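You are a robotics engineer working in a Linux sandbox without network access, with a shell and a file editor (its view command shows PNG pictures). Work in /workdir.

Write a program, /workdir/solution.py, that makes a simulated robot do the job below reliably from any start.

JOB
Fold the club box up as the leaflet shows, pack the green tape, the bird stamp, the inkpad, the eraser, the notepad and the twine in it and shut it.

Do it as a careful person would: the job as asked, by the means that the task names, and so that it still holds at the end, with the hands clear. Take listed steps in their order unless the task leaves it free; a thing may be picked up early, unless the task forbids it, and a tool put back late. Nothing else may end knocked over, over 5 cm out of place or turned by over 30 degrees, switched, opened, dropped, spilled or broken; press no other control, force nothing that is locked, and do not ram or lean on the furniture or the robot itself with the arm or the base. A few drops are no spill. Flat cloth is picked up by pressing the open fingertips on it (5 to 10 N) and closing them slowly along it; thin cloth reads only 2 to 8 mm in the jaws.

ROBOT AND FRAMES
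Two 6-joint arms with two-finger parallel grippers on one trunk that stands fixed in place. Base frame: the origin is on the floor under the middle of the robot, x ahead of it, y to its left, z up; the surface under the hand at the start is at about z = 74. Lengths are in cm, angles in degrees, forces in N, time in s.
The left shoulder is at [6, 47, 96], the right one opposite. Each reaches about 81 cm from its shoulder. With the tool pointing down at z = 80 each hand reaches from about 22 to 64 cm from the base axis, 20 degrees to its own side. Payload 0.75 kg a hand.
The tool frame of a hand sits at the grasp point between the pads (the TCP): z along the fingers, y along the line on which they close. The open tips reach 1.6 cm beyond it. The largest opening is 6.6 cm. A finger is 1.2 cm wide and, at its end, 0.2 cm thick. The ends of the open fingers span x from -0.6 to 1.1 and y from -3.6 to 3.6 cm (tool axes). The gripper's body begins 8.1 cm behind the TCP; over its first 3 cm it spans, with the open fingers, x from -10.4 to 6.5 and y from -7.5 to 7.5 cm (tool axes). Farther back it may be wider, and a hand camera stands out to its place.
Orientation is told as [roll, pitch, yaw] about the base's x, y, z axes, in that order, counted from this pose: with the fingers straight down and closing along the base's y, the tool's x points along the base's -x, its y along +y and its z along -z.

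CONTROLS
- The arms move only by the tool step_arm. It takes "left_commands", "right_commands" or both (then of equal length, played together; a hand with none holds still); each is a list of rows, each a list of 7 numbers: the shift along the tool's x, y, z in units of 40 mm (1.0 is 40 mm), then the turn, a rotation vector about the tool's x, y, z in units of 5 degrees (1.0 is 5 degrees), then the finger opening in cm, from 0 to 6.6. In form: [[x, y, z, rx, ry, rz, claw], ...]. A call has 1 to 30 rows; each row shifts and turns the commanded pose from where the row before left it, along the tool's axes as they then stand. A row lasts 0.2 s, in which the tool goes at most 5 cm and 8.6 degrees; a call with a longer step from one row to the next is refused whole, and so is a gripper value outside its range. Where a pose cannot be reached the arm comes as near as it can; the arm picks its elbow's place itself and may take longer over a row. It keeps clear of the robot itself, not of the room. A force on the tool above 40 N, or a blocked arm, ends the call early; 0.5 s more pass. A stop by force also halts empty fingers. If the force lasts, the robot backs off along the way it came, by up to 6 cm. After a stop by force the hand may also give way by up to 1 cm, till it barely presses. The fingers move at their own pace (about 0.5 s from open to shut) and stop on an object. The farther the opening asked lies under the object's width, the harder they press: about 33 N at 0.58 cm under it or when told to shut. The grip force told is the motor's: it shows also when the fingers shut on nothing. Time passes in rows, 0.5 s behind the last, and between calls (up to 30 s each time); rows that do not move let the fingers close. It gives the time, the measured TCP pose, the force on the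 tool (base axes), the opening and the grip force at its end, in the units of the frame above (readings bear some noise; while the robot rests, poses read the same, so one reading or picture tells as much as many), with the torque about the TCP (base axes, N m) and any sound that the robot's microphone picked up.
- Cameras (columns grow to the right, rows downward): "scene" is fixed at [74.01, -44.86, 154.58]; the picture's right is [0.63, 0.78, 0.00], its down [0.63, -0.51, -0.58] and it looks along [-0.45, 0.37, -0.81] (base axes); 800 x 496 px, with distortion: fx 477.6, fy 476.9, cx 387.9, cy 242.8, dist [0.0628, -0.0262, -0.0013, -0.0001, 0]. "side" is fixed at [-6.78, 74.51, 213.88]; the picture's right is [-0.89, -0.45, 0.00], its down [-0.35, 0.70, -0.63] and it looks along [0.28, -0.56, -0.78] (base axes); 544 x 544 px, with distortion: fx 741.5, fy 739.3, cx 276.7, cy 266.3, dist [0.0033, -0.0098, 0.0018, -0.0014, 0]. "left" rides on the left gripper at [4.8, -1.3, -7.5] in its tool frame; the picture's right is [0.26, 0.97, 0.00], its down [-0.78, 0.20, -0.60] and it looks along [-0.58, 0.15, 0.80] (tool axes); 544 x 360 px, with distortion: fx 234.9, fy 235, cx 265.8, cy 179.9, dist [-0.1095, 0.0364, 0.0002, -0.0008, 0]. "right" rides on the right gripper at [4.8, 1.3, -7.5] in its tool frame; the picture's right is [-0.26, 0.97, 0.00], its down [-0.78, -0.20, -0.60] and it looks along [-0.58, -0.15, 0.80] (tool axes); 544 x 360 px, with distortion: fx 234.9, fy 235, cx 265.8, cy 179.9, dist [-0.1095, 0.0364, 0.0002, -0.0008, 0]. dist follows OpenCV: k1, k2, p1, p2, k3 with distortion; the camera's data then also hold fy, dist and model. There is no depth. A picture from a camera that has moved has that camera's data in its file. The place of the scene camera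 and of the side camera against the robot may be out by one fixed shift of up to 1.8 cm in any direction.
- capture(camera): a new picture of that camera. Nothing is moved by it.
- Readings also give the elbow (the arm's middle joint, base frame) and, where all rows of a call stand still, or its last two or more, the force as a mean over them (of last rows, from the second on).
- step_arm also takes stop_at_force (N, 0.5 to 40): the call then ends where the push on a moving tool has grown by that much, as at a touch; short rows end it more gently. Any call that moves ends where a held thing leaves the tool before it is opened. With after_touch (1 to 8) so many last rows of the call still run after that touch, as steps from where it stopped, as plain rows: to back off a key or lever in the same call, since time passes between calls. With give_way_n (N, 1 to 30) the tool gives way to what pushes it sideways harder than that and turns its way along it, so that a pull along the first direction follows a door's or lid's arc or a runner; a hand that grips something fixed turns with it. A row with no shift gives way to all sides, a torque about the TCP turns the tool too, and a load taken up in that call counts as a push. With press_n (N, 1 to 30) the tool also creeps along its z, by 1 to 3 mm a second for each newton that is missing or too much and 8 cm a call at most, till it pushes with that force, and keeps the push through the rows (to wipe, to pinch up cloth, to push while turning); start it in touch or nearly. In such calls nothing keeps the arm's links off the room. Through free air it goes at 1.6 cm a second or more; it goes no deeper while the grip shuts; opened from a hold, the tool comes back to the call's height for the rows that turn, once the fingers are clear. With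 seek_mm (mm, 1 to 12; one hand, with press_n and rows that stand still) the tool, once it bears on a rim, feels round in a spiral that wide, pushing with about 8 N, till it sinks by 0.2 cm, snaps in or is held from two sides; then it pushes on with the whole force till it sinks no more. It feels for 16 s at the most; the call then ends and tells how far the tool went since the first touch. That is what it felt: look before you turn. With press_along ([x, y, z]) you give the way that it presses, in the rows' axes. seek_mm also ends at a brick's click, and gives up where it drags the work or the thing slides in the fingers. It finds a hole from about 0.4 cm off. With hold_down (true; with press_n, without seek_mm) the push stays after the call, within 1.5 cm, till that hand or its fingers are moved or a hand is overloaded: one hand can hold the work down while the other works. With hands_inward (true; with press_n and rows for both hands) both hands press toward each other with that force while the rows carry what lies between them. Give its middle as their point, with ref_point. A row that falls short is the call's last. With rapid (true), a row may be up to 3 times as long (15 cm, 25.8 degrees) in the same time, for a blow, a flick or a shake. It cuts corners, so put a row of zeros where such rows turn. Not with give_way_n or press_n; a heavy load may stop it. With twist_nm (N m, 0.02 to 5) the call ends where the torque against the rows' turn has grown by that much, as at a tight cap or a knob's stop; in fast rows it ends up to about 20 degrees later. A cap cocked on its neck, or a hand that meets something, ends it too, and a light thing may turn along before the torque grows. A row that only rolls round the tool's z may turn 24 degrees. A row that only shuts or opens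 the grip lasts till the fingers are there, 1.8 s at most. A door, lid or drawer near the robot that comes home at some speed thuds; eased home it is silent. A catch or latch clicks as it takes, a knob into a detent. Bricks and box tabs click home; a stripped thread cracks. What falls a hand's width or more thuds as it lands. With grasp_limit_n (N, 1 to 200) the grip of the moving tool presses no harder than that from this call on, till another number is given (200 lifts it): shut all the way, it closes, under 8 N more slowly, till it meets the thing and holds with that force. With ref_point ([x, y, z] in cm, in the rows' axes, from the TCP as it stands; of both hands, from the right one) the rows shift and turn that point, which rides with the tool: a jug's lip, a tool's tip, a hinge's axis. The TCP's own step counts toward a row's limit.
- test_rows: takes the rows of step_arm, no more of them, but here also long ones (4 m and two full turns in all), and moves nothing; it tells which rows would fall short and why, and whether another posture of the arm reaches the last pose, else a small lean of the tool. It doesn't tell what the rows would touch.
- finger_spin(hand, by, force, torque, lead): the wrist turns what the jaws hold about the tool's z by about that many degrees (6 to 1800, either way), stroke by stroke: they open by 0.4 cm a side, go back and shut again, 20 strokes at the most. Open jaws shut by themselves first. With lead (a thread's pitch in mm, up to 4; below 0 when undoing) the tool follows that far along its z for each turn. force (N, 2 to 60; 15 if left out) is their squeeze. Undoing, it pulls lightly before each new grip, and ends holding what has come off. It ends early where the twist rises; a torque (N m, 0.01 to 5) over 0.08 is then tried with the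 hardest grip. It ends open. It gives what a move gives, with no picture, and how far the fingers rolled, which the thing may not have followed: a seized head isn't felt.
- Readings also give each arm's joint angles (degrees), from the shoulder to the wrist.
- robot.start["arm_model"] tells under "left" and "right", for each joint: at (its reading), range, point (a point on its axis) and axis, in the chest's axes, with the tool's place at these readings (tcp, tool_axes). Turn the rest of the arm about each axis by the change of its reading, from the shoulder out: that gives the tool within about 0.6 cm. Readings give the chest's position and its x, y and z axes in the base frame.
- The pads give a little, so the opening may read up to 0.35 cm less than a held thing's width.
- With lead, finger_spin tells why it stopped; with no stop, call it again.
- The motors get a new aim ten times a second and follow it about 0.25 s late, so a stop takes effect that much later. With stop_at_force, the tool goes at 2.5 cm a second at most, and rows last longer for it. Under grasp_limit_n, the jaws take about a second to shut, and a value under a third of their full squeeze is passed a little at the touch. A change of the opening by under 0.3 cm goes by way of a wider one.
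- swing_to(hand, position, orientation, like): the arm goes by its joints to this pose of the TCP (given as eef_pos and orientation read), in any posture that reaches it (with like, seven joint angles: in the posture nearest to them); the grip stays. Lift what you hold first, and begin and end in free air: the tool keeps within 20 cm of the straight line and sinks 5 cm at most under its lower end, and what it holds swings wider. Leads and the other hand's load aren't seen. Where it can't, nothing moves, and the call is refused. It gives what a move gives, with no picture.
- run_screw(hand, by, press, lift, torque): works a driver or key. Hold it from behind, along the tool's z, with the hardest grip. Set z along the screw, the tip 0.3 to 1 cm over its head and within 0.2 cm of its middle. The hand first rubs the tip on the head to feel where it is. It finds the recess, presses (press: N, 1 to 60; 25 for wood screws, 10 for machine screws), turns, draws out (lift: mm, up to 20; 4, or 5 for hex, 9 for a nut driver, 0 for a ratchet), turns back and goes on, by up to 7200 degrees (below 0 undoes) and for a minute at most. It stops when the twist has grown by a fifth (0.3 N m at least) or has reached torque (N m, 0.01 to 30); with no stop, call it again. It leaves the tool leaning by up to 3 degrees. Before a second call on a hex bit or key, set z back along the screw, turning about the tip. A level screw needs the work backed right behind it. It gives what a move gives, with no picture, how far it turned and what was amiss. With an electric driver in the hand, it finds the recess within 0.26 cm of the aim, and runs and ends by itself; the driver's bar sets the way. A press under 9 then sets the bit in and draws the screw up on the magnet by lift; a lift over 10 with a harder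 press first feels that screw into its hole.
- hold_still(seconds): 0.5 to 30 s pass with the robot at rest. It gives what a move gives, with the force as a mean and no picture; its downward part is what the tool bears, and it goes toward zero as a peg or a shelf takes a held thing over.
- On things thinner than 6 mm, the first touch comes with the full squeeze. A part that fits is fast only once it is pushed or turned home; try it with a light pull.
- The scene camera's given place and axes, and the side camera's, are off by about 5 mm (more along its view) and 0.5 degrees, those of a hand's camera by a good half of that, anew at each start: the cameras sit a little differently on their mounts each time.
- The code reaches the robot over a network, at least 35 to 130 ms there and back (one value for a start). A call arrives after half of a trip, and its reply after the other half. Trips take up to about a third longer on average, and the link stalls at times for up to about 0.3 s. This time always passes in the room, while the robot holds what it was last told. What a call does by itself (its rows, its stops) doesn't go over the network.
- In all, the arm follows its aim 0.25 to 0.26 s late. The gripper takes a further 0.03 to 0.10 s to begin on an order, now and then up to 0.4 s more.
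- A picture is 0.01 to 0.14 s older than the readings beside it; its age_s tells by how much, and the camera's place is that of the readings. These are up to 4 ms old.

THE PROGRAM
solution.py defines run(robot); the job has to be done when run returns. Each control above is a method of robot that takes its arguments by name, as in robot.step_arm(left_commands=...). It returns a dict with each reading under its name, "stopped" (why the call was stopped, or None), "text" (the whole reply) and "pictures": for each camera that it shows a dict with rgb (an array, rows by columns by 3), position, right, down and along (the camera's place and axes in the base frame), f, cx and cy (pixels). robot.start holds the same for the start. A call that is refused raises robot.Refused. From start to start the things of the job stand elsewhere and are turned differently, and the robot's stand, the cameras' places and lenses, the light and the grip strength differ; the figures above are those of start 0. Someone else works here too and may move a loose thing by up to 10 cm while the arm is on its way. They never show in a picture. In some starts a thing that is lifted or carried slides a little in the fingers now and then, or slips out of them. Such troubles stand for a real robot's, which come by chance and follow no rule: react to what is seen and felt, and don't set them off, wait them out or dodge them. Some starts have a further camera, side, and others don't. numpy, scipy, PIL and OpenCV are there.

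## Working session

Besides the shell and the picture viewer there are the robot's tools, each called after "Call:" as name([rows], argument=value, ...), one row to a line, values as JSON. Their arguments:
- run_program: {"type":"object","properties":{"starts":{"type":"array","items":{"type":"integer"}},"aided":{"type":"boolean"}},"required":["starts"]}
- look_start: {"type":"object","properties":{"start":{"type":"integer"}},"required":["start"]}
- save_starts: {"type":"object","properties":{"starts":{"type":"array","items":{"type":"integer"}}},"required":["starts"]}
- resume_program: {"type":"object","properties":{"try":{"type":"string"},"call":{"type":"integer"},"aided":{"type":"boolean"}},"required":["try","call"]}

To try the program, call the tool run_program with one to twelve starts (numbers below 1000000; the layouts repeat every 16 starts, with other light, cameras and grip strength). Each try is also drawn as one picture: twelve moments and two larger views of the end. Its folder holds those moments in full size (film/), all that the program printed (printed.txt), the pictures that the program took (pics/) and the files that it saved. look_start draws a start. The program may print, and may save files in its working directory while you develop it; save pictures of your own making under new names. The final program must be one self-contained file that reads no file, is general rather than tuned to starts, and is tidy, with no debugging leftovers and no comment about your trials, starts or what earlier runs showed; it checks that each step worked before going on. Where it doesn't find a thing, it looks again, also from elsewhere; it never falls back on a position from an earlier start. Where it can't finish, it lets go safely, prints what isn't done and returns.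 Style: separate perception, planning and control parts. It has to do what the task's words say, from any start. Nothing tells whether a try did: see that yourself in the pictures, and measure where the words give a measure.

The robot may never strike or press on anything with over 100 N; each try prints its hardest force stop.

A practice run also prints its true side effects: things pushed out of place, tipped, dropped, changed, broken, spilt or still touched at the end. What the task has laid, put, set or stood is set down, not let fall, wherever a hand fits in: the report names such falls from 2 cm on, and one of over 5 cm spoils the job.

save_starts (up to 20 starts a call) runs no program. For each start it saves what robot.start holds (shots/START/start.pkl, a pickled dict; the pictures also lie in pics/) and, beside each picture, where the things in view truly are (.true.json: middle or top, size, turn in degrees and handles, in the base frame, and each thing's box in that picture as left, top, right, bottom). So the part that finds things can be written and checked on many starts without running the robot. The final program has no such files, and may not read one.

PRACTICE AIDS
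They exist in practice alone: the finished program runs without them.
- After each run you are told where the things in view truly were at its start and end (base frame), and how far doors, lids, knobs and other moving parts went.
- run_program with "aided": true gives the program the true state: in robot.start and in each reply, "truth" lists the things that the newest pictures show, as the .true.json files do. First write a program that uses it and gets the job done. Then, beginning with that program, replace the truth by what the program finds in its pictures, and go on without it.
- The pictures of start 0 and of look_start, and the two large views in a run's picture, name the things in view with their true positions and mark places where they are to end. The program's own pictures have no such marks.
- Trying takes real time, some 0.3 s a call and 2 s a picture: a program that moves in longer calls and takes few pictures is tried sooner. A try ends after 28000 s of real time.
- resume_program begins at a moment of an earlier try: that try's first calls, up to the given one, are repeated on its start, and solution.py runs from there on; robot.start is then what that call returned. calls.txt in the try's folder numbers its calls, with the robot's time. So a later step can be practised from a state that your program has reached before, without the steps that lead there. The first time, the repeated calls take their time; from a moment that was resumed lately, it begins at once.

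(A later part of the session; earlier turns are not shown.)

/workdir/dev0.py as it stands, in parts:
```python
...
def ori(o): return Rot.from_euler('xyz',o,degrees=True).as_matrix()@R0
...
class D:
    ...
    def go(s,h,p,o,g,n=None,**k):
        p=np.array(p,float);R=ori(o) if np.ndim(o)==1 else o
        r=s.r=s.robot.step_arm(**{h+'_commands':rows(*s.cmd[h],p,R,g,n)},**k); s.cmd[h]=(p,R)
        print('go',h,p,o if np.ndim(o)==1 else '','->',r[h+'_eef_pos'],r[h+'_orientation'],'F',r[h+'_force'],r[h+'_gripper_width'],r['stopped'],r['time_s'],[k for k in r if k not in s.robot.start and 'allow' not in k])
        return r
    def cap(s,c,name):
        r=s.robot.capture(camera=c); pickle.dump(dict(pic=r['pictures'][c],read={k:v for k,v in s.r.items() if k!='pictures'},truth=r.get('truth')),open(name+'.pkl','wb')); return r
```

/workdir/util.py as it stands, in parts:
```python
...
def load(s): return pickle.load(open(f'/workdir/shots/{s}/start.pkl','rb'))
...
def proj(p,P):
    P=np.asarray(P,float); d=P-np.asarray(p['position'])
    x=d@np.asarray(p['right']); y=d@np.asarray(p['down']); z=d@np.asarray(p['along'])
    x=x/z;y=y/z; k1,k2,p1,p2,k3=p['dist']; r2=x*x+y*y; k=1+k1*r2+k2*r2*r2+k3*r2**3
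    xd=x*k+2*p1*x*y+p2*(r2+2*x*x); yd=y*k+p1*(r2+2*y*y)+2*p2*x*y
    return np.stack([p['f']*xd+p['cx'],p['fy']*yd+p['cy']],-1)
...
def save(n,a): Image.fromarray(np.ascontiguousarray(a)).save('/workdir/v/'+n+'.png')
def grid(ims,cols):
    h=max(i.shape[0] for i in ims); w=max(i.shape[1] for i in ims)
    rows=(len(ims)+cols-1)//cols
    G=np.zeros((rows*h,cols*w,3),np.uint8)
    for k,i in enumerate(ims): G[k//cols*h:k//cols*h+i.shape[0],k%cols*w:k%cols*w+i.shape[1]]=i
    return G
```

View /workdir/v/a.png

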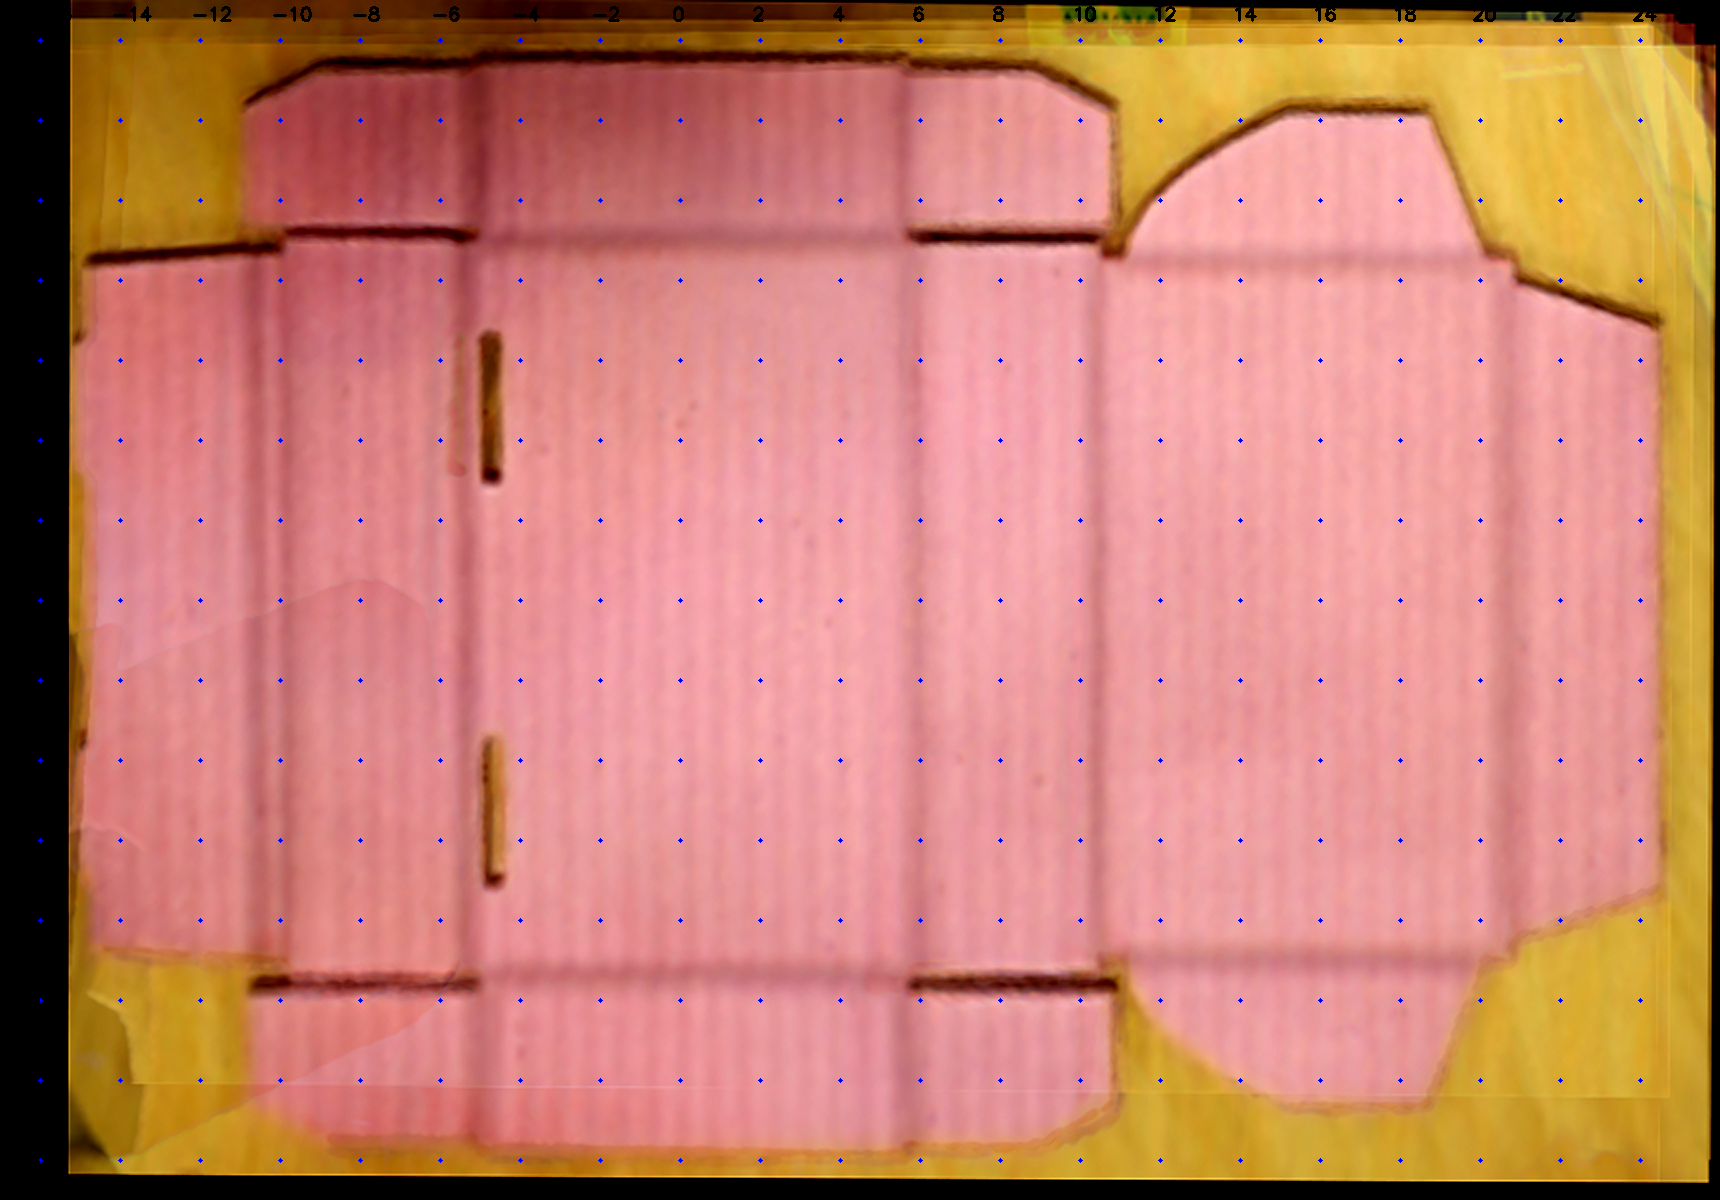

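```bash
mkdir -p /workdir/lib; cd /workdir; cat > lib/geo.py <<'E'
import numpy as np
import cv2
from scipy.spatial.transform import Rotation as Rot

# ---------------------------------------------------------------------------------------------
# Geometry
# ---------------------------------------------------------------------------------------------
X, Y, Z = np.eye(3)
TOOL_DOWN = np.diag([-1.0, 1.0, -1.0])


def vec(*values):
    return np.array(values, float)


def unit(v):
    return v / np.linalg.norm(v)


def turn(axis, degrees):
    """Rotation matrix about an axis."""
    return cv2.Rodrigues(unit(np.asarray(axis, float)) * np.radians(degrees))[0]


def from_rotvec(degrees):
    return cv2.Rodrigues(np.radians(np.asarray(degrees, float)))[0]


def to_rotvec(R):
    return Rot.from_matrix(R).as_rotvec(degrees=True)


def pose(p=(0, 0, 0), R=None):
    T = np.eye(4)
    T[:3, 3] = p
    if R is not None:
        T[:3, :3] = R
    return T


def inverse(T):
    return pose(-T[:3, :3].T @ T[:3, 3], T[:3, :3].T)


def apply(T, points):
    return np.asarray(points, float) @ T[:3, :3].T + T[:3, 3]


def about(point, axis, degrees):
    """Rigid turn about a line."""
    R = turn(axis, degrees)
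    return pose(point - R @ point, R)


def blend(A, B, t):
    R = A[:3, :3] @ from_rotvec(t * to_rotvec(A[:3, :3].T @ B[:3, :3]))
    return pose((1 - t) * A[:3, 3] + t * B[:3, 3], R)


def gap(A, B):
    """Distance and angle between two poses."""
    return (np.linalg.norm(A[:3, 3] - B[:3, 3]),
            np.linalg.norm(to_rotvec(A[:3, :3].T @ B[:3, :3])))


def wrap(degrees):
    return (degrees + 180.0) % 360.0 - 180.0


def tool_pose(reading, hand):
    R = Rot.from_euler("xyz", reading[hand + "_orientation"], degrees=True).as_matrix()
    return pose(reading[hand + "_eef_pos"], R @ TOOL_DOWN)
E
cat > lib/card.py <<'E'
from geo import *

# ---------------------------------------------------------------------------------------------
# The box: its blank in the box frame (x from the front wall to the lid, y to the left, z up)
# ---------------------------------------------------------------------------------------------
CARD = 0.15                       # thickness
HALF_X, HALF_Y = 5.67, 9.15       # the floor, to its creases
EAR_X, WALL, WALL_TOP, LID = 5.31, 4.5, 0.66, 10.28
WING_Y = 8.67


def mirrored(half):
    return half + [(x, -y) for x, y in reversed(half)]


def make_panels():
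    """name: (parent, point of the crease, axis of the fold, outline in the flat blank)."""
    x1, x2, x3, x4 = HALF_X + WALL, HALF_X + WALL + WALL_TOP, HALF_X + WALL + LID, 15.1
    panels = {
        "floor": (None, None, None, mirrored([(-HALF_X, HALF_Y), (-EAR_X, HALF_Y), (EAR_X, HALF_Y), (HALF_X, HALF_Y)])),
        "front": ("floor", (-HALF_X, 0), Y, mirrored([(-x1, 8.85), (-x1, HALF_Y), (-HALF_X, HALF_Y)])),
        "top": ("front", (-x1, 0), Y, mirrored([(-x2, 8.85), (-x1, 8.85)])),
        "inner": ("top", (-x2, 0), Y, mirrored([(-x4, 3.4), (-15.3, 3.5), (-15.3, 6.6), (-x4, 6.7), (-x4, 8.6), (-x2, 8.85)])),
        "back": ("floor", (HALF_X, 0), -Y, mirrored([(HALF_X, HALF_Y), (x1, HALF_Y), (x1, WING_Y)])),
        "lid": ("back", (x1, 0), -Y, mirrored([(x1, WING_Y), (10.75, WING_Y), (19.75, WING_Y), (x3, WING_Y), (x3, 8.25)])),
        "flap": ("lid", (x3, 0), -Y, mirrored([(x3, 8.25), (24.15, 7.1)])),
    }
    for s, tag in ((1, "+"), (-1, "-")):
        def sided(points):
            return [(x, s * y) for x, y in points]
        panels["side" + tag] = ("floor", (0, s * HALF_Y), s * X, sided(
            [(-EAR_X, HALF_Y), (-EAR_X, 9.42), (-EAR_X, 13.55), (-EAR_X, 13.68), (EAR_X, 13.68), (EAR_X, 13.55), (EAR_X, 9.42), (EAR_X, HALF_Y)]))
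        panels["front ear" + tag] = ("side" + tag, (-EAR_X, 0), Y, sided(
            [(-EAR_X, 9.42), (-11.0, 9.42), (-11.0, 12.45), (-9.2, 13.55), (-EAR_X, 13.55)]))
        panels["back ear" + tag] = ("side" + tag, (EAR_X, 0), -Y, sided(
            [(EAR_X, 9.42), (10.45, 9.42), (10.45, 12.45), (8.6, 13.55), (EAR_X, 13.55)]))
        panels["wing" + tag] = ("lid", (0, s * WING_Y), s * X, sided(
            [(10.75, WING_Y), (11.4, 9.9), (12.9, 11.15), (14.9, 12.45), (18.4, 12.45), (19.75, WING_Y)]))
    return panels


PANELS = make_panels()
NAMES = list(PANELS)
HINGES = NAMES[1:]
OUTLINES = {n: np.array([(x, y, CARD / 2) for x, y in p[3]]) for n, p in PANELS.items()}
SLOTS = [[(-5.25, s * 3.15), (-4.75, s * 3.15), (-4.75, s * 6.95), (-5.25, s * 6.95)] for s in (1, -1)]


def panel_frames(base, angles):
    """For each panel the transform that takes it from the flat blank to where it is."""
    frames = {"floor": base}
    for name in HINGES:
        parent, point, axis, _ = PANELS[name]
        frames[name] = frames[parent] @ about(vec(*point, CARD / 2), axis, angles.get(name, 0.0))
    return frames


def inside(outline, points):
    """Which of the points (x, y) lie inside the outline."""
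    a, b = outline[:, :2], np.roll(outline[:, :2], -1, 0)
    x, y = points[:, :1], points[:, 1:2]
    with np.errstate(divide="ignore", invalid="ignore"):
        crossing = ((a[:, 1] > y) != (b[:, 1] > y)) & (x < a[:, 0] + (y - a[:, 1]) * (b[:, 0] - a[:, 0]) / (b[:, 1] - a[:, 1]))
    return crossing.sum(1) % 2 == 1


def edge_samples(step=0.45):
    """Points along all edges: panel, point, outward normal, and the panel beyond a crease (or -1)."""
    rows = []
    loops = [(i, OUTLINES[n], 1) for i, n in enumerate(NAMES)]
    loops += [(0, np.array([(x, y, CARD / 2) for x, y in slot]), -1) for slot in SLOTS]
    for index, outline, sign in loops:
        for a, b in zip(outline, np.roll(outline, -1, 0)):
            length = np.linalg.norm(b - a)
            if length < 0.6:
                continue
            normal = np.cross(unit(b - a), Z)
            if inside(outline, ((a + b) / 2 + 0.02 * normal)[None])[0] == (sign > 0):
                normal = -normal
            count = max(1, int(length / step))
            for t in (np.arange(count) + 0.5) / count:
                point = a + t * (b - a)
                beyond = [j for j, n in enumerate(NAMES)
                          if sign > 0 and j != index and inside(OUTLINES[n], (point + 0.03 * normal)[None])[0]]
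                rows.append((index, point, normal, beyond[0] if beyond else -1))
    return [np.array(column) for column in zip(*rows)]


EDGE_PANEL, EDGE_POINT, EDGE_NORMAL, EDGE_BEYOND = edge_samples()
E
cat > t2.py <<'E'
import sys; sys.path.insert(0,'/workdir/lib')
from card import *
from util import *
from scipy.optimize import least_squares
from scipy.ndimage import map_coordinates, gaussian_filter1d
np.set_printoptions(precision=2,suppress=True,linewidth=200)
def campose(p): 
    R=np.stack([p['right'],p['down'],p['along']],1); u,_,vt=np.linalg.svd(R); return pose(p['position'],u@vt)
def prj(p,T,P):
    q=dict(p); q['position']=T[:3,3]; q['right'],q['down'],q['along']=T[:3,:3].T; return proj(q,P)
def feats(rgb):
    f=np.log(cv2.GaussianBlur(rgb.astype(np.float32),(0,0),.6)+6)
    return (f[...,0]-f[...,1])+.45*(f[...,2]-f[...,1]), rgb[...,0].astype(np.float32)
def pnp(p,base,draw=None):
    m,L=feats(p['rgb']); T0=campose(p); H,W=m.shape
    k=EDGE_BEYOND<0
    # drop slit edges
    k&=~((abs(abs(EDGE_POINT[:,1])-9.3)<.2)&(abs(EDGE_NORMAL[:,1])>.9)&(abs(EDGE_POINT[:,0])<10.3))
    P=apply(base,EDGE_POINT[k]+[0,0,CARD/2]); N=EDGE_NORMAL[k]@base[:3,:3].T; D=np.cross(N,Z)
    x=np.zeros(6)
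    Tof=lambda x:T0@pose(x[:3],from_rotvec(x[3:]))
    for rng in (40,30,20,12,8,5,4,3,3):
        T=Tof(x); uv=prj(p,T,P); t=prj(p,T,P+.05*D)-uv; n=np.stack([t[:,1],-t[:,0]],1); n/=np.linalg.norm(n,axis=1)[:,None]
        n*=np.sign(((prj(p,T,P+.05*N)-uv)*n).sum(1))[:,None]
        pc=apply(inverse(T),P)
        ok=(pc[:,2]>1)&(np.hypot(pc[:,0],pc[:,1])<1.7*pc[:,2])&(uv[:,0]>3)&(uv[:,0]<W-4)&(uv[:,1]>3)&(uv[:,1]<H-4)
        s=np.arange(-rng-3,rng+3.01,.5); Q=uv[:,None]+s[None,:,None]*n[:,None]
        pm=map_coordinates(m,[Q[...,1],Q[...,0]],order=1,mode='nearest'); pl=map_coordinates(L,[Q[...,1],Q[...,0]],order=1,mode='nearest')
        g=-gaussian_filter1d(pm,1.5,order=1,axis=1)*2
        lo=np.minimum(np.roll(pl,5,1),np.roll(pl,-5,1)); g=g*(lo>70); g[:,:6]=0; g[:,-6:]=0
        i=(g*np.exp(-.5*(s/rng)**2)).argmax(1); r=np.arange(len(i)); ok&=g[r,i]>.035
        i=np.clip(i,1,len(s)-2); a,b,c=g[r,i-1],g[r,i],g[r,i+1]; d=s[i]+.25*np.clip((a-c)/(a-2*b+c-1e-9),-1,1)
        q=uv+d[:,None]*n
        f=lambda x:np.r_[((prj(p,Tof(x),P[ok])-q[ok])*n[ok]).sum(1),x[:3]/2,x[3:]/6]
        sol=least_squares(f,x,loss='cauchy',f_scale=max(.5,rng/6)); x=sol.x
    e=np.full(len(P),np.nan); e[ok]=sol.fun[:-6]
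    if draw is not None:
        im=p['rgb'].copy()
        for u,o,ee in zip(prj(p,Tof(x),P),ok,e):
            if np.all(abs(u)<2000): cv2.circle(im,(int(u[0]),int(u[1])),1,(0,160,0) if abs(ee)<1 else (255,0,0),-1)
        draw.append(im)
    scale=np.linalg.norm((prj(p,Tof(x),P+.05*N)-uv)*n,axis=1)/.05
    return T0,Tof(x),e,np.where(k)[0],scale
if __name__=='__main__':
    import glob,re
    base=pose([39.0,-12.08,74],turn(Z,6))
    fs=sorted(glob.glob('runs/003_start0/[LRG]*.pkl'),key=lambda f:int(re.findall(r'(\d+)\.pkl',f)[0]))
    dr=[];E=[]
    for f in fs:
        d=pickle.load(open(f,'rb')); h='right' if '/R' in f else 'left'
        T0,T,e,idx,sc=pnp(d['pic'],base,dr); tool=tool_pose(d['read'],h); true=T@inverse(T0)@tool
        print(f[-7:],'n',(abs(e)<1).sum(),'med',np.nanmedian(abs(e)).round(2),'dp',true[:3,3]-tool[:3,3],'rot base',to_rotvec(true[:3,:3]@tool[:3,:3].T),'rot tool',to_rotvec(tool[:3,:3].T@true[:3,:3]),d['read'][h+'_joint angles'])
        E.append(-e/sc)
    save('a',grid([dr[i] for i in (2,4,7,14,16,21)],3))
    E=np.nanmedian(E,0)
    last=None
    for i,ee in zip(idx,E):
        key=(NAMES[EDGE_PANEL[i]],tuple(EDGE_NORMAL[i].round(2)[:2]))
        if key!=last: print('\n',key[0],EDGE_NORMAL[i][:2],EDGE_POINT[i][:2],end=': ')
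        last=key; print('%.0f'%(ee*100),end=' ')
E
python3 t2.py 2>/dev/null
```

```text
/L0.pkl n 151 med 0.25 dp [ 0.46 -0.02 -0.31] rot base [ 0.93 -0.64  1.85] rot tool [-0.64 -0.62 -1.98] [54.4, 56.4, 0.0, 14.4, 7.7, 114.4, 56.8]
/L1.pkl n 151 med 0.24 dp [ 0.39  0.08 -0.39] rot base [ 0.77 -0.73  1.9 ] rot tool [-0.47 -0.72 -2.  ] [54.1, 57.3, 0.0, 12.7, 7.8, 115.3, 56.9]
/L2.pkl n 167 med 0.25 dp [ 0.75 -0.26  0.05] rot base [ 0.38 -0.62  1.4 ] rot tool [-0.53 -0.57 -1.37] [77.3, 30.4, 0.0, 79.1, -6.5, 71.2, 79.1]
/L3.pkl n 234 med 0.25 dp [ 0.31 -0.41 -0.22] rot base [-0.44 -0.93  1.19] rot tool [-0.89 -0.09 -1.29] [72.6, 23.6, 0.0, 87.3, -16.9, 66.7, -11.2]
/L4.pkl n 227 med 0.24 dp [-0.09 -0.59 -0.19] rot base [-0.03  0.37  0.8 ] rot tool [-0.12  0.18 -0.86] [65.1, 8.9, 0.0, 116.2, 6.1, 18.6, -35.8]
/L5.pkl n 212 med 0.22 dp [ 0.19 -0.54 -0.18] rot base [-0.3  -0.81  1.04] rot tool [-0.82  0.01 -1.08] [68.3, 20.5, 0.0, 101.7, -18.8, 53.0, -11.0]
/L6.pkl n 19 med 0.21 dp [ 0.23 -0.18  0.21] rot base [-0.3  -1.69  0.26] rot tool [ 0.2  -1.31 -1.13] [71.8, 39.6, 0.0, 73.8, -22.8, 91.8, 80.0]
/L7.pkl n 208 med 0.21 dp [ 0.39 -0.42 -0.02] rot base [0.21 0.45 1.01] rot tool [-0.47 -0.03 -1.03] [67.3, 20.6, 0.0, 105.5, -4.8, 22.2, 66.5]
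/L8.pkl n 89 med 0.35 dp [ 1.31 -0.35  0.47] rot base [1.37 1.19 1.52] rot tool [-1.21 -1.73 -1.06] [68.7, 31.2, 0.0, 69.3, -16.0, 73.8, 161.6]
/G9.pkl n 134 med 0.21 dp [ 0.63 -0.25  0.08] rot base [-0.06 -0.72  1.41] rot tool [-0.34 -0.7  -1.38] [73.0, 31.3, 0.0, 77.3, -16.8, 68.1, 78.9]
G10.pkl n 120 med 0.25 dp [ 0.68 -0.24  0.03] rot base [-0.06 -0.71  1.26] rot tool [-0.29 -0.69 -1.24] [73.0, 31.3, 0.0, 77.4, -16.8, 67.9, 78.7]
G11.pkl n 113 med 0.25 dp [ 0.65 -0.3   0.16] rot base [ 0.1  -0.55  1.39] rot tool [-0.49 -0.53 -1.31] [73.0, 31.3, 0.0, 77.5, -16.8, 67.9, 78.7]
G12.pkl n 108 med 0.25 dp [ 0.63 -0.23  0.01] rot base [-0.1  -0.81  1.31] rot tool [-0.27 -0.8  -1.3 ] [73.0, 31.3, 0.0, 77.5, -16.8, 67.9, 78.7]
G13.pkl n 105 med 0.2 dp [ 0.87  0.04 -0.28] rot base [-0.77 -0.64  0.93] rot tool [ 0.48 -0.63 -1.11] [73.0, 31.2, 0.0, 77.6, -16.8, 67.9, 78.7]
R14.pkl n 200 med 0.25 dp [-0.35  0.33 -0.6 ] rot base [ 1.5  -0.05 -1.19] rot tool [-1.89 -0.05  0.31] [39.1, 44.6, 0.0, 52.4, 18.7, 105.8, 40.6]
R15.pkl n 161 med 0.22 dp [-0.39  0.29 -0.48] rot base [ 1.69 -0.34 -0.88] rot tool [-1.91 -0.35  0.01] [36.7, 63.6, 0.0, 18.1, 18.4, 119.2, 42.7]
R16.pkl n 180 med 0.25 dp [-0.16  0.42 -0.53] rot base [ 1.54  0.39 -1.47] rot tool [-1.84  0.42  1.05] [55.1, 20.0, 0.0, 98.8, 11.1, 70.4, 50.6]
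R17.pkl n 141 med 0.25 dp [-0.22  0.15 -0.68] rot base [ 2.34  0.3  -1.63] rot tool [-0.36 -2.44  1.47] [48.4, 18.4, 0.0, 101.2, 2.0, 63.9, -42.2]
R18.pkl n 124 med 0.22 dp [ 0.15  0.39 -0.56] rot base [ 1.58 -0.07 -2.12] rot tool [ 1.19 -1.71  1.62] [35.3, 9.7, 0.0, 122.1, 48.4, 40.8, -89.7]
R19.pkl n 150 med 0.36 dp [-0.21  0.33 -0.72] rot base [ 2.19 -0.11 -1.97] rot tool [ 0.13 -2.27  1.88] [44.3, 17.5, 0.0, 113.7, 2.6, 50.1, -47.3]
R20.pkl n 103 med 0.26 dp [ 0.01  0.15 -0.48] rot base [ 2.    1.07 -1.53] rot tool [-2.07  1.63  0.72] [53.7, 31.9, 0.0, 94.9, -15.7, 79.5, 59.1]
R21.pkl n 147 med 0.26 dp [ 0.28  0.43 -0.36] rot base [ 0.93  0.   -2.03] rot tool [-1.06 -0.95  1.73] [42.4, 18.7, 0.0, 116.1, 42.8, 35.3, 9.5]

 top [-0.  1.] [-10.5    8.85]: 10 
 top [-0. -1.] [-10.5   -8.85]: 5 
 inner [-1. -0.] [-15.3    3.76]: 5 5 7 7 6 4 1 -3 -5 -6 
 inner [-0.06  1.  ] [-14.86   8.61]: -2 1 2 3 3 5 5 9 7 
 inner [-0.06 -1.  ] [-11.07  -8.84]: 0 2 3 3 3 1 2 1 -1 
 inner [-1. -0.] [-15.1   -8.36]: -3 -3 -4 -2 6 7 8 8 6 7 2 -1 -2 -2 -2 -2 -1 -3 -1 -3 -2 -4 -3 -3 -0 
 lid [-0.  1.] [20.1   8.67]: 11 
 lid [-0. -1.] [20.1  -8.67]: 9 
 flap [0.3  0.95] [20.68  8.18]: 4 0 -0 -2 -1 -2 -3 -13 
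 flap [ 1. -0.] [24.15  6.87]: -6 -3 -3 -2 0 -1 1 5 3 0 1 2 -0 -1 1 -2 1 2 1 -0 -0 1 0 1 2 2 0 1 -3 1 -5 
 flap [ 0.3  -0.95] [23.92 -7.17]: -6 -3 -2 -3 -1 -0 -5 -0 
 side+ [-0.  1.] [-5.08 13.68]: -2 0 2 1 1 0 -0 -0 0 2 0 -0 3 3 1 0 1 2 1 -1 0 -0 -2 
 front ear+ [-0. -1.] [-10.76   9.42]: -1 
 front ear+ [-1. -0.] [-11.     9.67]: 13 14 14 15 15 13 
 front ear+ [-0.52  0.85] [-10.78  12.59]: 10 7 1 -5 
 front ear+ [-0.  1.] [-8.96 13.55]: -3 -3 -5 -3 -6 -4 -5 -3 
 back ear+ [1. 0.] [10.45  9.67]: 15 14 20 26 23 21 
 back ear+ [0.51 0.86] [10.22 12.59]: 10 10 2 -6 
 back ear+ [0. 1.] [ 8.37 13.55]: -8 -7 -7 -8 -6 -7 -1 
 wing+ [-0.88  0.47] [10.86  8.88]: 27 18 21 
 wing+ [-0.64  0.77] [11.59 10.06]: 28 34 44 43 
 wing+ [-0.54  0.84] [13.1  11.28]: 29 27 23 15 8 
 wing+ [-0.  1.] [15.15 12.45]: -1 -0 -4 -2 -3 -1 -4 
 wing+ [0.94 0.34] [18.48 12.21]: -0 2 4 4 4 7 4 15 
 side- [ 0. -1.] [ -5.08 -13.68]: -7 -1 -2 0 0 1 1 1 -0 1 2 1 1 1 0 1 1 1 1 1 2 -0 -2 
 front ear- [0. 1.] [-10.76  -9.42]: 4 
 front ear- [-1.  0.] [-11.    -9.67]: 11 14 14 13 13 12 
 front ear- [-0.52 -0.85] [-10.78 -12.59]: 9 3 1 -3 
 front ear- [ 0. -1.] [ -8.96 -13.55]: -8 -3 -5 -7 -7 -11 -8 -7 
 back ear- [ 1. -0.] [10.45 -9.67]: -0 16 17 17 15 11 
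 back ear- [ 0.51 -0.86] [ 10.22 -12.59]: 4 8 3 -7 
 back ear- [-0. -1.] [  8.37 -13.55]: -6 -8 -7 -5 -8 -9 -6 
 wing- [-0.88 -0.47] [10.86 -8.88]: 23 23 15 
 wing- [-0.64 -0.77] [ 11.59 -10.06]: 22 26 26 25 
 wing- [-0.54 -0.84] [ 13.1  -11.28]: 21 18 12 9 1 
 wing- [ 0. -1.] [ 15.15 -12.45]: -2 -2 -2 -4 -3 -4 -7 
 wing- [ 0.94 -0.34] [ 18.48 -12.21]: -5 -2 3 4 4 5 3 7 
 floor [-1. -0.] [-4.75  3.39]: 4 2 2 1 0 0 2 3 
 floor [ 1. -0.] [-5.25  6.71]: 9 8 9 8 8 10 11 11 
 floor [-1.  0.] [-4.75 -3.39]: 4 1 1 1 1 1 2 9 
 floor [1. 0.] [-5.25 -6.71]: 7 8 6 6 6 7 7 8 
```

View /workdir/v/a.png

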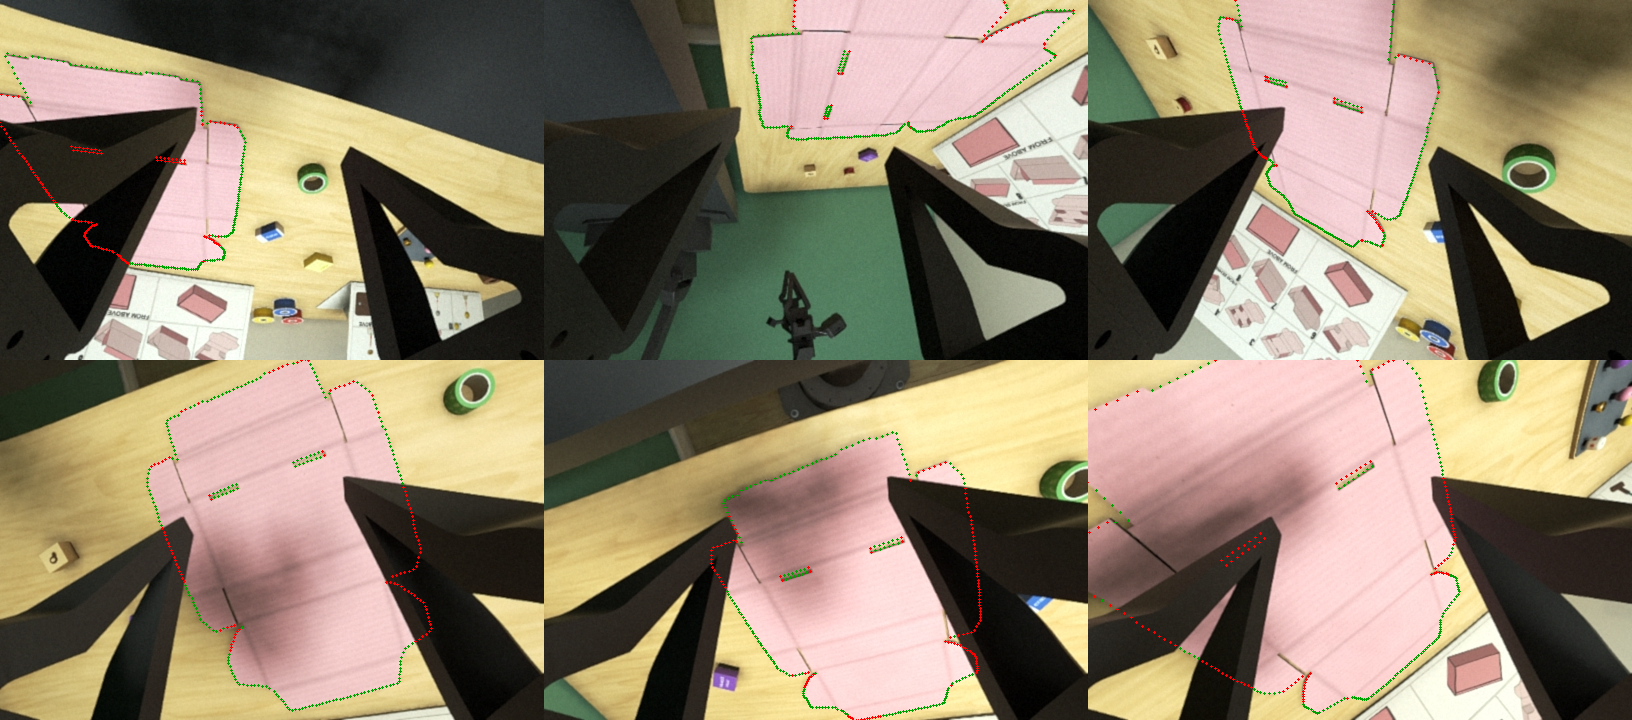

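```bash
cd /workdir; cat > t3.py <<'E'
from t2 import *
ims=[]
for f in ['G9','G11','G12','G13']:
    d=pickle.load(open('runs/003_start0/%s.pkl'%f,'rb')); p=d['pic']; tool=tool_pose(d['read'],'left'); g=d['read']['left_gripper_width']
    im=(255*(p['rgb']/255.)**.5).astype(np.uint8); x0,y0=160,90; k=4
    im=cv2.resize(im[y0:y0+130,x0:x0+230],None,fx=k,fy=k,interpolation=cv2.INTER_CUBIC)
    for s in(1,-1):
        for x in (-.6,0,.5,1.1):
            for z in (1.6,0):
                u=proj(p,apply(tool,[x,s*g/2,z])); cv2.circle(im,(int((u[0]-x0+.5)*k),int((u[1]-y0+.5)*k)),2,(255,0,0) if z else (0,255,0),-1)
    ims.append(im)
print(inverse(tool)@campose(p))
save('a',grid(ims,2))
E
python3 t3.py
```

```text
[[ 0.26 -0.78 -0.58  4.89]
 [ 0.97  0.21  0.15 -1.21]
 [ 0.   -0.6   0.8  -7.51]
 [ 0.    0.    0.    1.  ]]
```

View /workdir/v/a.png

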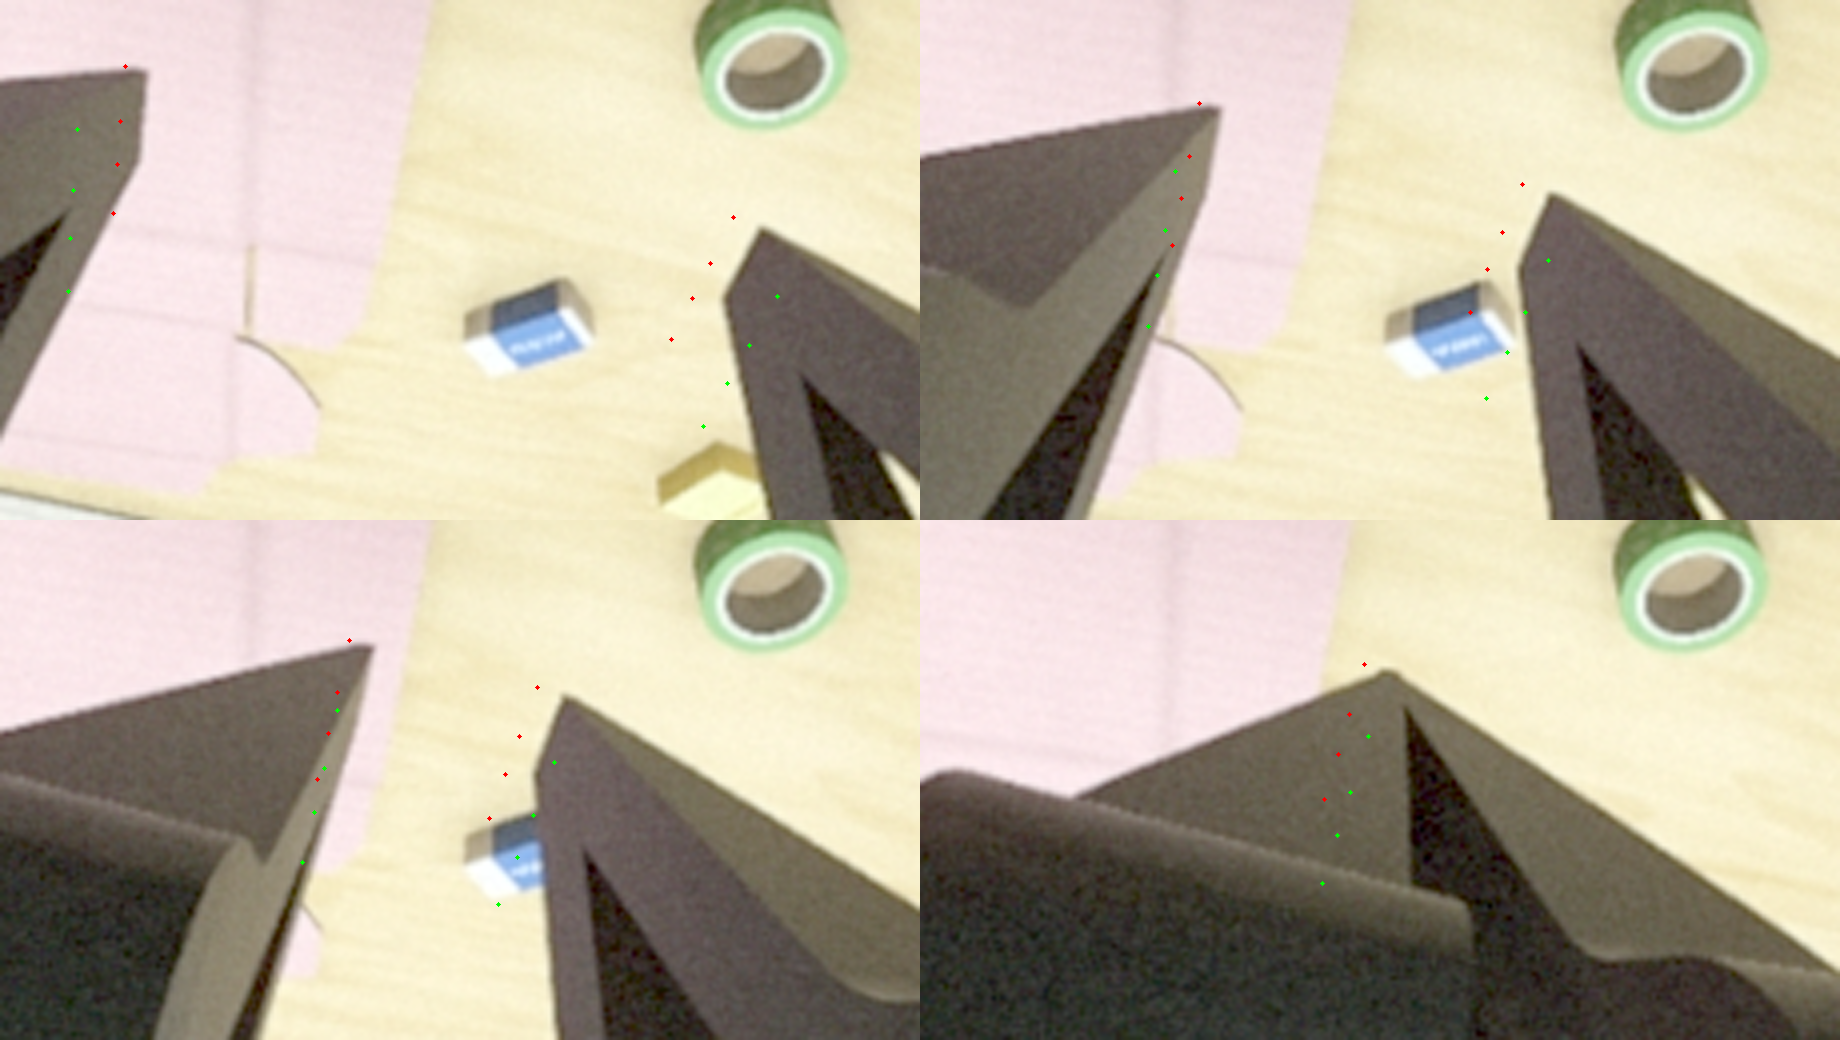

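```bash
cd /workdir; cat > lib/kin.py <<'E'
from geo import *


class Kinematics:
    """Forward and inverse kinematics of one arm, from the robot's own arm model."""
    MOVING = [0, 1, 3, 4, 5, 6]

    def __init__(self, model, chest):
        keep = self.MOVING
        self.at = np.array(model["at"])[keep]
        self.limits = np.array(model["range"])[keep]
        self.points = np.array(model["point"])[keep] + chest
        self.axes = np.array([unit(vec(*model["axis"][i])) for i in keep])
        u, _, vt = np.linalg.svd(np.array(model["tool_axes"]).T)
        self.tool = pose(np.array(model["tcp"]) + chest, u @ vt)
        self.shoulder = self.points[1]

    def forward(self, q):
        """The tool's pose, and the point and axis of each joint."""
        T, points, axes = np.eye(4), [], []
        for point, axis, angle in zip(self.points, self.axes, q - self.at):
            points.append(apply(T, point))
            axes.append(T[:3, :3] @ axis)
            T = T @ about(point, axis, angle)
        return T @ self.tool, np.array(points), np.array(axes)

    def jacobian(self, q):
        """Shift (cm) and turn (degrees) of the tool per degree of each joint."""
        T, points, axes = self.forward(q)
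        return T, np.vstack([np.radians(np.cross(axes, T[:3, 3] - points)).T, axes.T])

    def solve(self, target, q):
        """Joint angles for a pose, starting from q; None if it is out of reach."""
        q = np.array(q, float)
        weight = vec(1, 1, 1, 0.3, 0.3, 0.3)
        for _ in range(40):
            T, J = self.jacobian(q)
            error = weight * np.r_[target[:3, 3] - T[:3, 3], to_rotvec(target[:3, :3] @ T[:3, :3].T)]
            if np.linalg.norm(error) < 0.01:
                return q
            J = weight[:, None] * J
            step = J.T @ np.linalg.solve(J @ J.T + 1e-4 * np.eye(6), error)
            q = np.clip(q + step * min(1.0, 20.0 / np.abs(step).max()), *self.limits.T)
        return None
E
cat > solution.py <<'E'
import sys; sys.path[:0]=['/workdir','/workdir/lib']
from dev0 import *
def run(robot):
    d=D(robot); go=d.go
    go('left',[35,10,100],[0,-35,-90],6.6)
    k=0
    for o,g in [([0,0,0],0),([0,0,90],0),([0,0,90],6.6),([0,0,-90],6.6),([0,0,0],6.6)]:
        go('right',[35,-14,96],o,g); go('right',[35,-14,96],o,g,2); d.cap('left','L%d'%k); k+=1
    go('right',[40,-26,79],[0,0,0],0)
    for z in [77,76.5,76,75.5,75,74.5,74,73.5,74.5,75.5,76.5,79]:
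        go('right',[40,-29,z],[0,0,0],0,2)
    r=go('right',[40,-29,73],[0,0,0],0,12,stop_at_force=5); print(r['text'][:200])
    d.cmd['right']=(np.array([40,-29,75.]),ori([0,0,0]))
    go('right',[40,-29,75],[0,0,0],0,2)
    go('right',[40,-29,79],[0,0,0],0,2)
    r=go('right',[40,-29,76],[0,0,0],0,2)
    r=go('right',[40,-29,76],[0,0,0],0,8,press_n=5); print(r['text'][:200])
    go('right',[40,-29,76],[0,0,0],0,2)
    go('right',[40,-29,80],[0,0,0],0,2)
E
```

```text
(no output)
```

Call:
run_program(starts=[0])

```text
start 0: the program ran to its end; ended at 47 s after 36 calls; force stops 1, the hardest at 46 N; side effects: none; picture: runs/004_start0/film.png
truly, at the start (base frame, cm): club box middle [39.0, -12.1, 74.1], turned -84.0 degrees; green tape middle [31.0, 9.5, 74.9], turned -33.0 degrees; club box inside top [39.2, -12.0, 74.3], turned -84.0 degrees; bird stamp middle [36.7, -41.3, 75.0], turned 105.0 degrees; inkpad middle [48.3, -32.4, 74.9], turned 150.0 degrees; eraser middle [43.7, 7.7, 74.8], turned 138.0 degrees; notepad middle [51.2, 19.7, 74.8], turned -13.0 degrees; twine middle [48.1, -43.7, 75.0], turned -168.0 degrees; club box left side middle [37.8, -0.7, 74.1], turned to 0.0 degrees (shut 90.0, open 0.0); club box left front ear middle [29.7, -1.6, 74.1], turned to -0.0 degrees (shut 90.0, open 0.0); club box right front ear middle [32.1, -24.2, 74.1], turned to -0.0 degrees (shut 90.0, open 0.0); club box right side middle [40.2, -23.4, 74.1], turned to 0.0 degrees (shut 90.0, open 0.0); club box left back ear middle [45.6, 0.1, 74.1], turned to 0.0 degrees (shut 90.0, open 0.0); club box right back ear middle [48.0, -22.6, 74.1], turned to 0.0 degrees (shut 90.0, open 0.0); club box front wall middle [31.1, -12.9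, 74.1], turned to -0.0 degrees (shut 90.0, open 0.0); club box left lid wing middle [53.4, -0.2, 74.1], turned to 0.0 degrees (shut 90.0, open 0.0)
truly, at the end (base frame, cm): club box middle [39.0, -12.1, 74.1], turned -84.0 degrees; green tape middle [31.0, 9.5, 74.9], turned -33.0 degrees; club box inside top [39.2, -12.0, 74.3], turned -84.0 degrees; bird stamp middle [36.7, -41.3, 75.0], turned 105.0 degrees; inkpad middle [48.3, -32.4, 74.9], turned 150.0 degrees; eraser middle [43.7, 7.7, 74.8], turned 138.0 degrees; notepad middle [51.2, 19.7, 74.8], turned -13.0 degrees; twine middle [48.1, -43.7, 75.0], turned -168.0 degrees; club box right side middle [40.2, -23.4, 74.1], turned to 0.0 degrees (shut 90.0, open 0.0); club box right front ear middle [32.1, -24.2, 74.1], turned to -0.0 degrees (shut 90.0, open 0.0); club box right back ear middle [48.0, -22.6, 74.1], turned to 0.0 degrees (shut 90.0, open 0.0); club box right lid wing middle [55.6, -20.7, 74.1], turned to 0.0 degrees (shut 90.0, open 0.0); club box front wall middle [31.1, -12.9, 74.1], turned to -0.0 degrees (shut 90.0, open 0.0); club box back wall middle [46.9, -11.2, 74.1], turned to -0.0 degrees (shut 90.0, open 0.0); club box wall top middle [28.5, -13.2, 74.1], turned to -0.0 degrees (shut 90.0, open 0.0); club box inner wall middle [26.0, -13.4, 74.1], turned to -0.0 degrees (shut 90.0, open 0.0)
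truly, parts that move: club box left side turns from 90 (shut) to 0 (open) degrees: 0 at the start, 0 to 0 on the way, 0 at the end; club box left front ear turns from 90 (shut) to 0 (open) degrees: -0 at the start, -0 to -0 on the way, -0 at the end; club box right front ear turns from 90 (shut) to 0 (open) degrees: -0 at the start, -0 to -0 on the way, -0 at the end; club box right side turns from 90 (shut) to 0 (open) degrees: 0 at the start, 0 to 0 on the way, 0 at the end; club box left back ear turns from 90 (shut) to 0 (open) degrees: 0 at the start, 0 to 0 on the way, 0 at the end; club box right back ear turns from 90 (shut) to 0 (open) degrees: 0 at the start, 0 to 0 on the way, 0 at the end; club box front wall turns from 90 (shut) to 0 (open) degrees: -0 at the start, -0 to -0 on the way, -0 at the end; club box left lid wing turns from 90 (shut) to 0 (open) degrees: 0 at the start, 0 to 0 on the way, 0 at the end
0.  -29.   74.5] [0, 0, 0] -> [40.25, -28.81, 75.58] [0.4, -0.5, -0.1] F [-5.7, -3.6, 16.7] 0.0 None 30.6 []
go right [ 40. -29.  74.] [0, 0, 0] -> [40.27, -28.82, 75.57] [0.4, -0.6, -0.1] F [-9.4, -5.3, 31.2] 0.0 None 31.6 []
go right [ 40.  -29.   73.5] [0, 0, 0] -> [40.37, -28.6, 75.6] [0.6, -0.9, 0.0] F [-0.1, -0.8, -1.4] 0.0 stopped in row 2 (right hand): the force on the tool passed its limit at 46 N (the readings are from after the stop); the commanded pose is now the measured one 32.8 ['stops so far', 'stopped in row 2 (right hand)']
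go right [ 40.  -29.   74.5] [0, 0, 0] -> [39.98, -28.84, 75.61] [0.0, 0.2, 0.0] F [3.5, 2.3, -4.9] 0.0 None 33.8 ['stops so far']
go right [ 40.  -29.   75.5] [0, 0, 0] -> [39.96, -28.86, 76.63] [0.0, 0.3, 0.0] F [3.0, 2.3, -4.1] 0.0 None 34.8 ['stops so far']
go right [ 40.  -29.   76.5] [0, 0, 0] -> [39.9, -28.89, 77.59] [-0.1, 0.3, 0.0] F [3.6, 2.1, -5.3] 0.0 None 35.8 ['stops so far']
go right [ 40. -29.  79.] [0, 0, 0] -> [39.67, -29.07, 79.94] [-0.3, 0.7, 0.0] F [-0.2, 0.0, -4.7] 0.0 None 36.8 ['stops so far']
go right [ 40. -29.  73.] [0, 0, 0] -> [40.53, -28.65, 75.62] [0.7, -1.2, -0.1] F [-0.3, -0.3, 2.8] 0.0 None 39.8 ['stops so far']
time_s: 39.8
left_eef_pos: [35.03, 10.05, 99.67]
left_orientation: [-0.4, -34.8, -89.8]
left_force: [-1.1, 0.2, 0.2]
left_ft_torque: [-0.08, -0.05, 0.07]
left_gripper_width: 6.59
left_grip_force: 0.1

go right [ 40. -29.  75.] [0, 0, 0] -> [40.54, -28.65, 75.59] [0.7, -1.2, -0.1] F [-0.2, -0.3, 6.2] 0.0 None 40.8 ['left_mean force', 'right_mean force', 'stops so far']
go right [ 40. -29.  79.] [0, 0, 0] -> [40.0, -28.94, 78.16] [0.0, 0.2, 0.0] F [4.1, 2.0, -3.8] 0.0 None 41.8 ['stops so far']
go right [ 40. -29.  76.] [0, 0, 0] -> [40.54, -28.68, 76.73] [0.7, -1.2, -0.1] F [0.0, 0.0, 3.4] 0.0 None 42.8 ['stops so far']
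go right [ 40. -29.  76.] [0, 0, 0] -> [40.49, -28.7, 75.6] [0.6, -1.1, -0.1] F [-6.2, -3.3, 14.2] 0.04 None 45.0 ['left_mean force', 'right_mean force', 'stops so far']
time_s: 45.0
left_eef_pos: [35.03, 10.05, 99.67]
left_orientation: [-0.4, -34.8, -89.8]
left_force: [-0.6, 1.3, -0.1]
left_mean force: [-0.52, 0.4, -0.46]
left_ft_torque: [-0.07, -0.03, 0.04]
left_gri
go right [ 40. -29.  76.] [0, 0, 0] -> [40.49, -28.7, 75.6] [0.6, -1.1, -0.1] F [-7.4, -3.2, 16.0] 0.04 None 46.0 ['left_mean force', 'right_mean force', 'stops so far']
go right [ 40. -29.  80.] [0, 0, 0] -> [39.95, -29.01, 77.83] [-0.1, 0.4, -0.1] F [2.0, 2.0, -4.4] 0.0 None 47.0 ['stops so far']
```

```bash
cd /workdir; grep "^go" runs/004_start0/printed.txt | sed -n 12,19p | cut -c1-150; cat > t3.py <<'E'
from t2 import *
ims=[]
for k in range(5):
    d=pickle.load(open('runs/004_start0/L%d.pkl'%k,'rb')); p=d['pic']; tool=tool_pose(d['read'],'right')
    im=(255*(p['rgb']/255.)**.5).astype(np.uint8); ims.append(im[::-1,::-1])
save('a',grid(ims,3))
E
python3 t3.py
```

```text
go right [ 40. -26.  79.] [0, 0, 0] -> [40.26, -25.65, 79.78] [0.4, -0.6, 0.0] F [1.5, 1.1, 3.5] 0.0 None 24.6 []
go right [ 40. -29.  77.] [0, 0, 0] -> [40.3, -28.68, 77.65] [0.4, -0.6, 0.0] F [0.7, 1.0, 3.0] 0.0 None 25.6 []
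go right [ 40.  -29.   76.5] [0, 0, 0] -> [40.29, -28.76, 77.14] [0.4, -0.5, 0.0] F [1.9, 0.7, 3.6] 0.0 None 26.6 []
go right [ 40. -29.  76.] [0, 0, 0] -> [40.26, -28.78, 76.64] [0.4, -0.5, 0.0] F [1.2, 0.9, 3.8] 0.0 None 27.6 []
go right [ 40.  -29.   75.5] [0, 0, 0] -> [40.25, -28.77, 76.09] [0.4, -0.5, -0.1] F [0.5, -0.1, 3.1] 0.0 None 28.6 []
go right [ 40. -29.  75.] [0, 0, 0] -> [40.23, -28.78, 75.63] [0.3, -0.4, -0.1] F [1.2, 0.2, 2.8] 0.0 None 29.6 []
go right [ 40.  -29.   74.5] [0, 0, 0] -> [40.25, -28.81, 75.58] [0.4, -0.5, -0.1] F [-5.7, -3.6, 16.7] 0.0 None 30.6 []
go right [ 40. -29.  74.] [0, 0, 0] -> [40.27, -28.82, 75.57] [0.4, -0.6, -0.1] F [-9.4, -5.3, 31.2] 0.0 None 31.6 []
```

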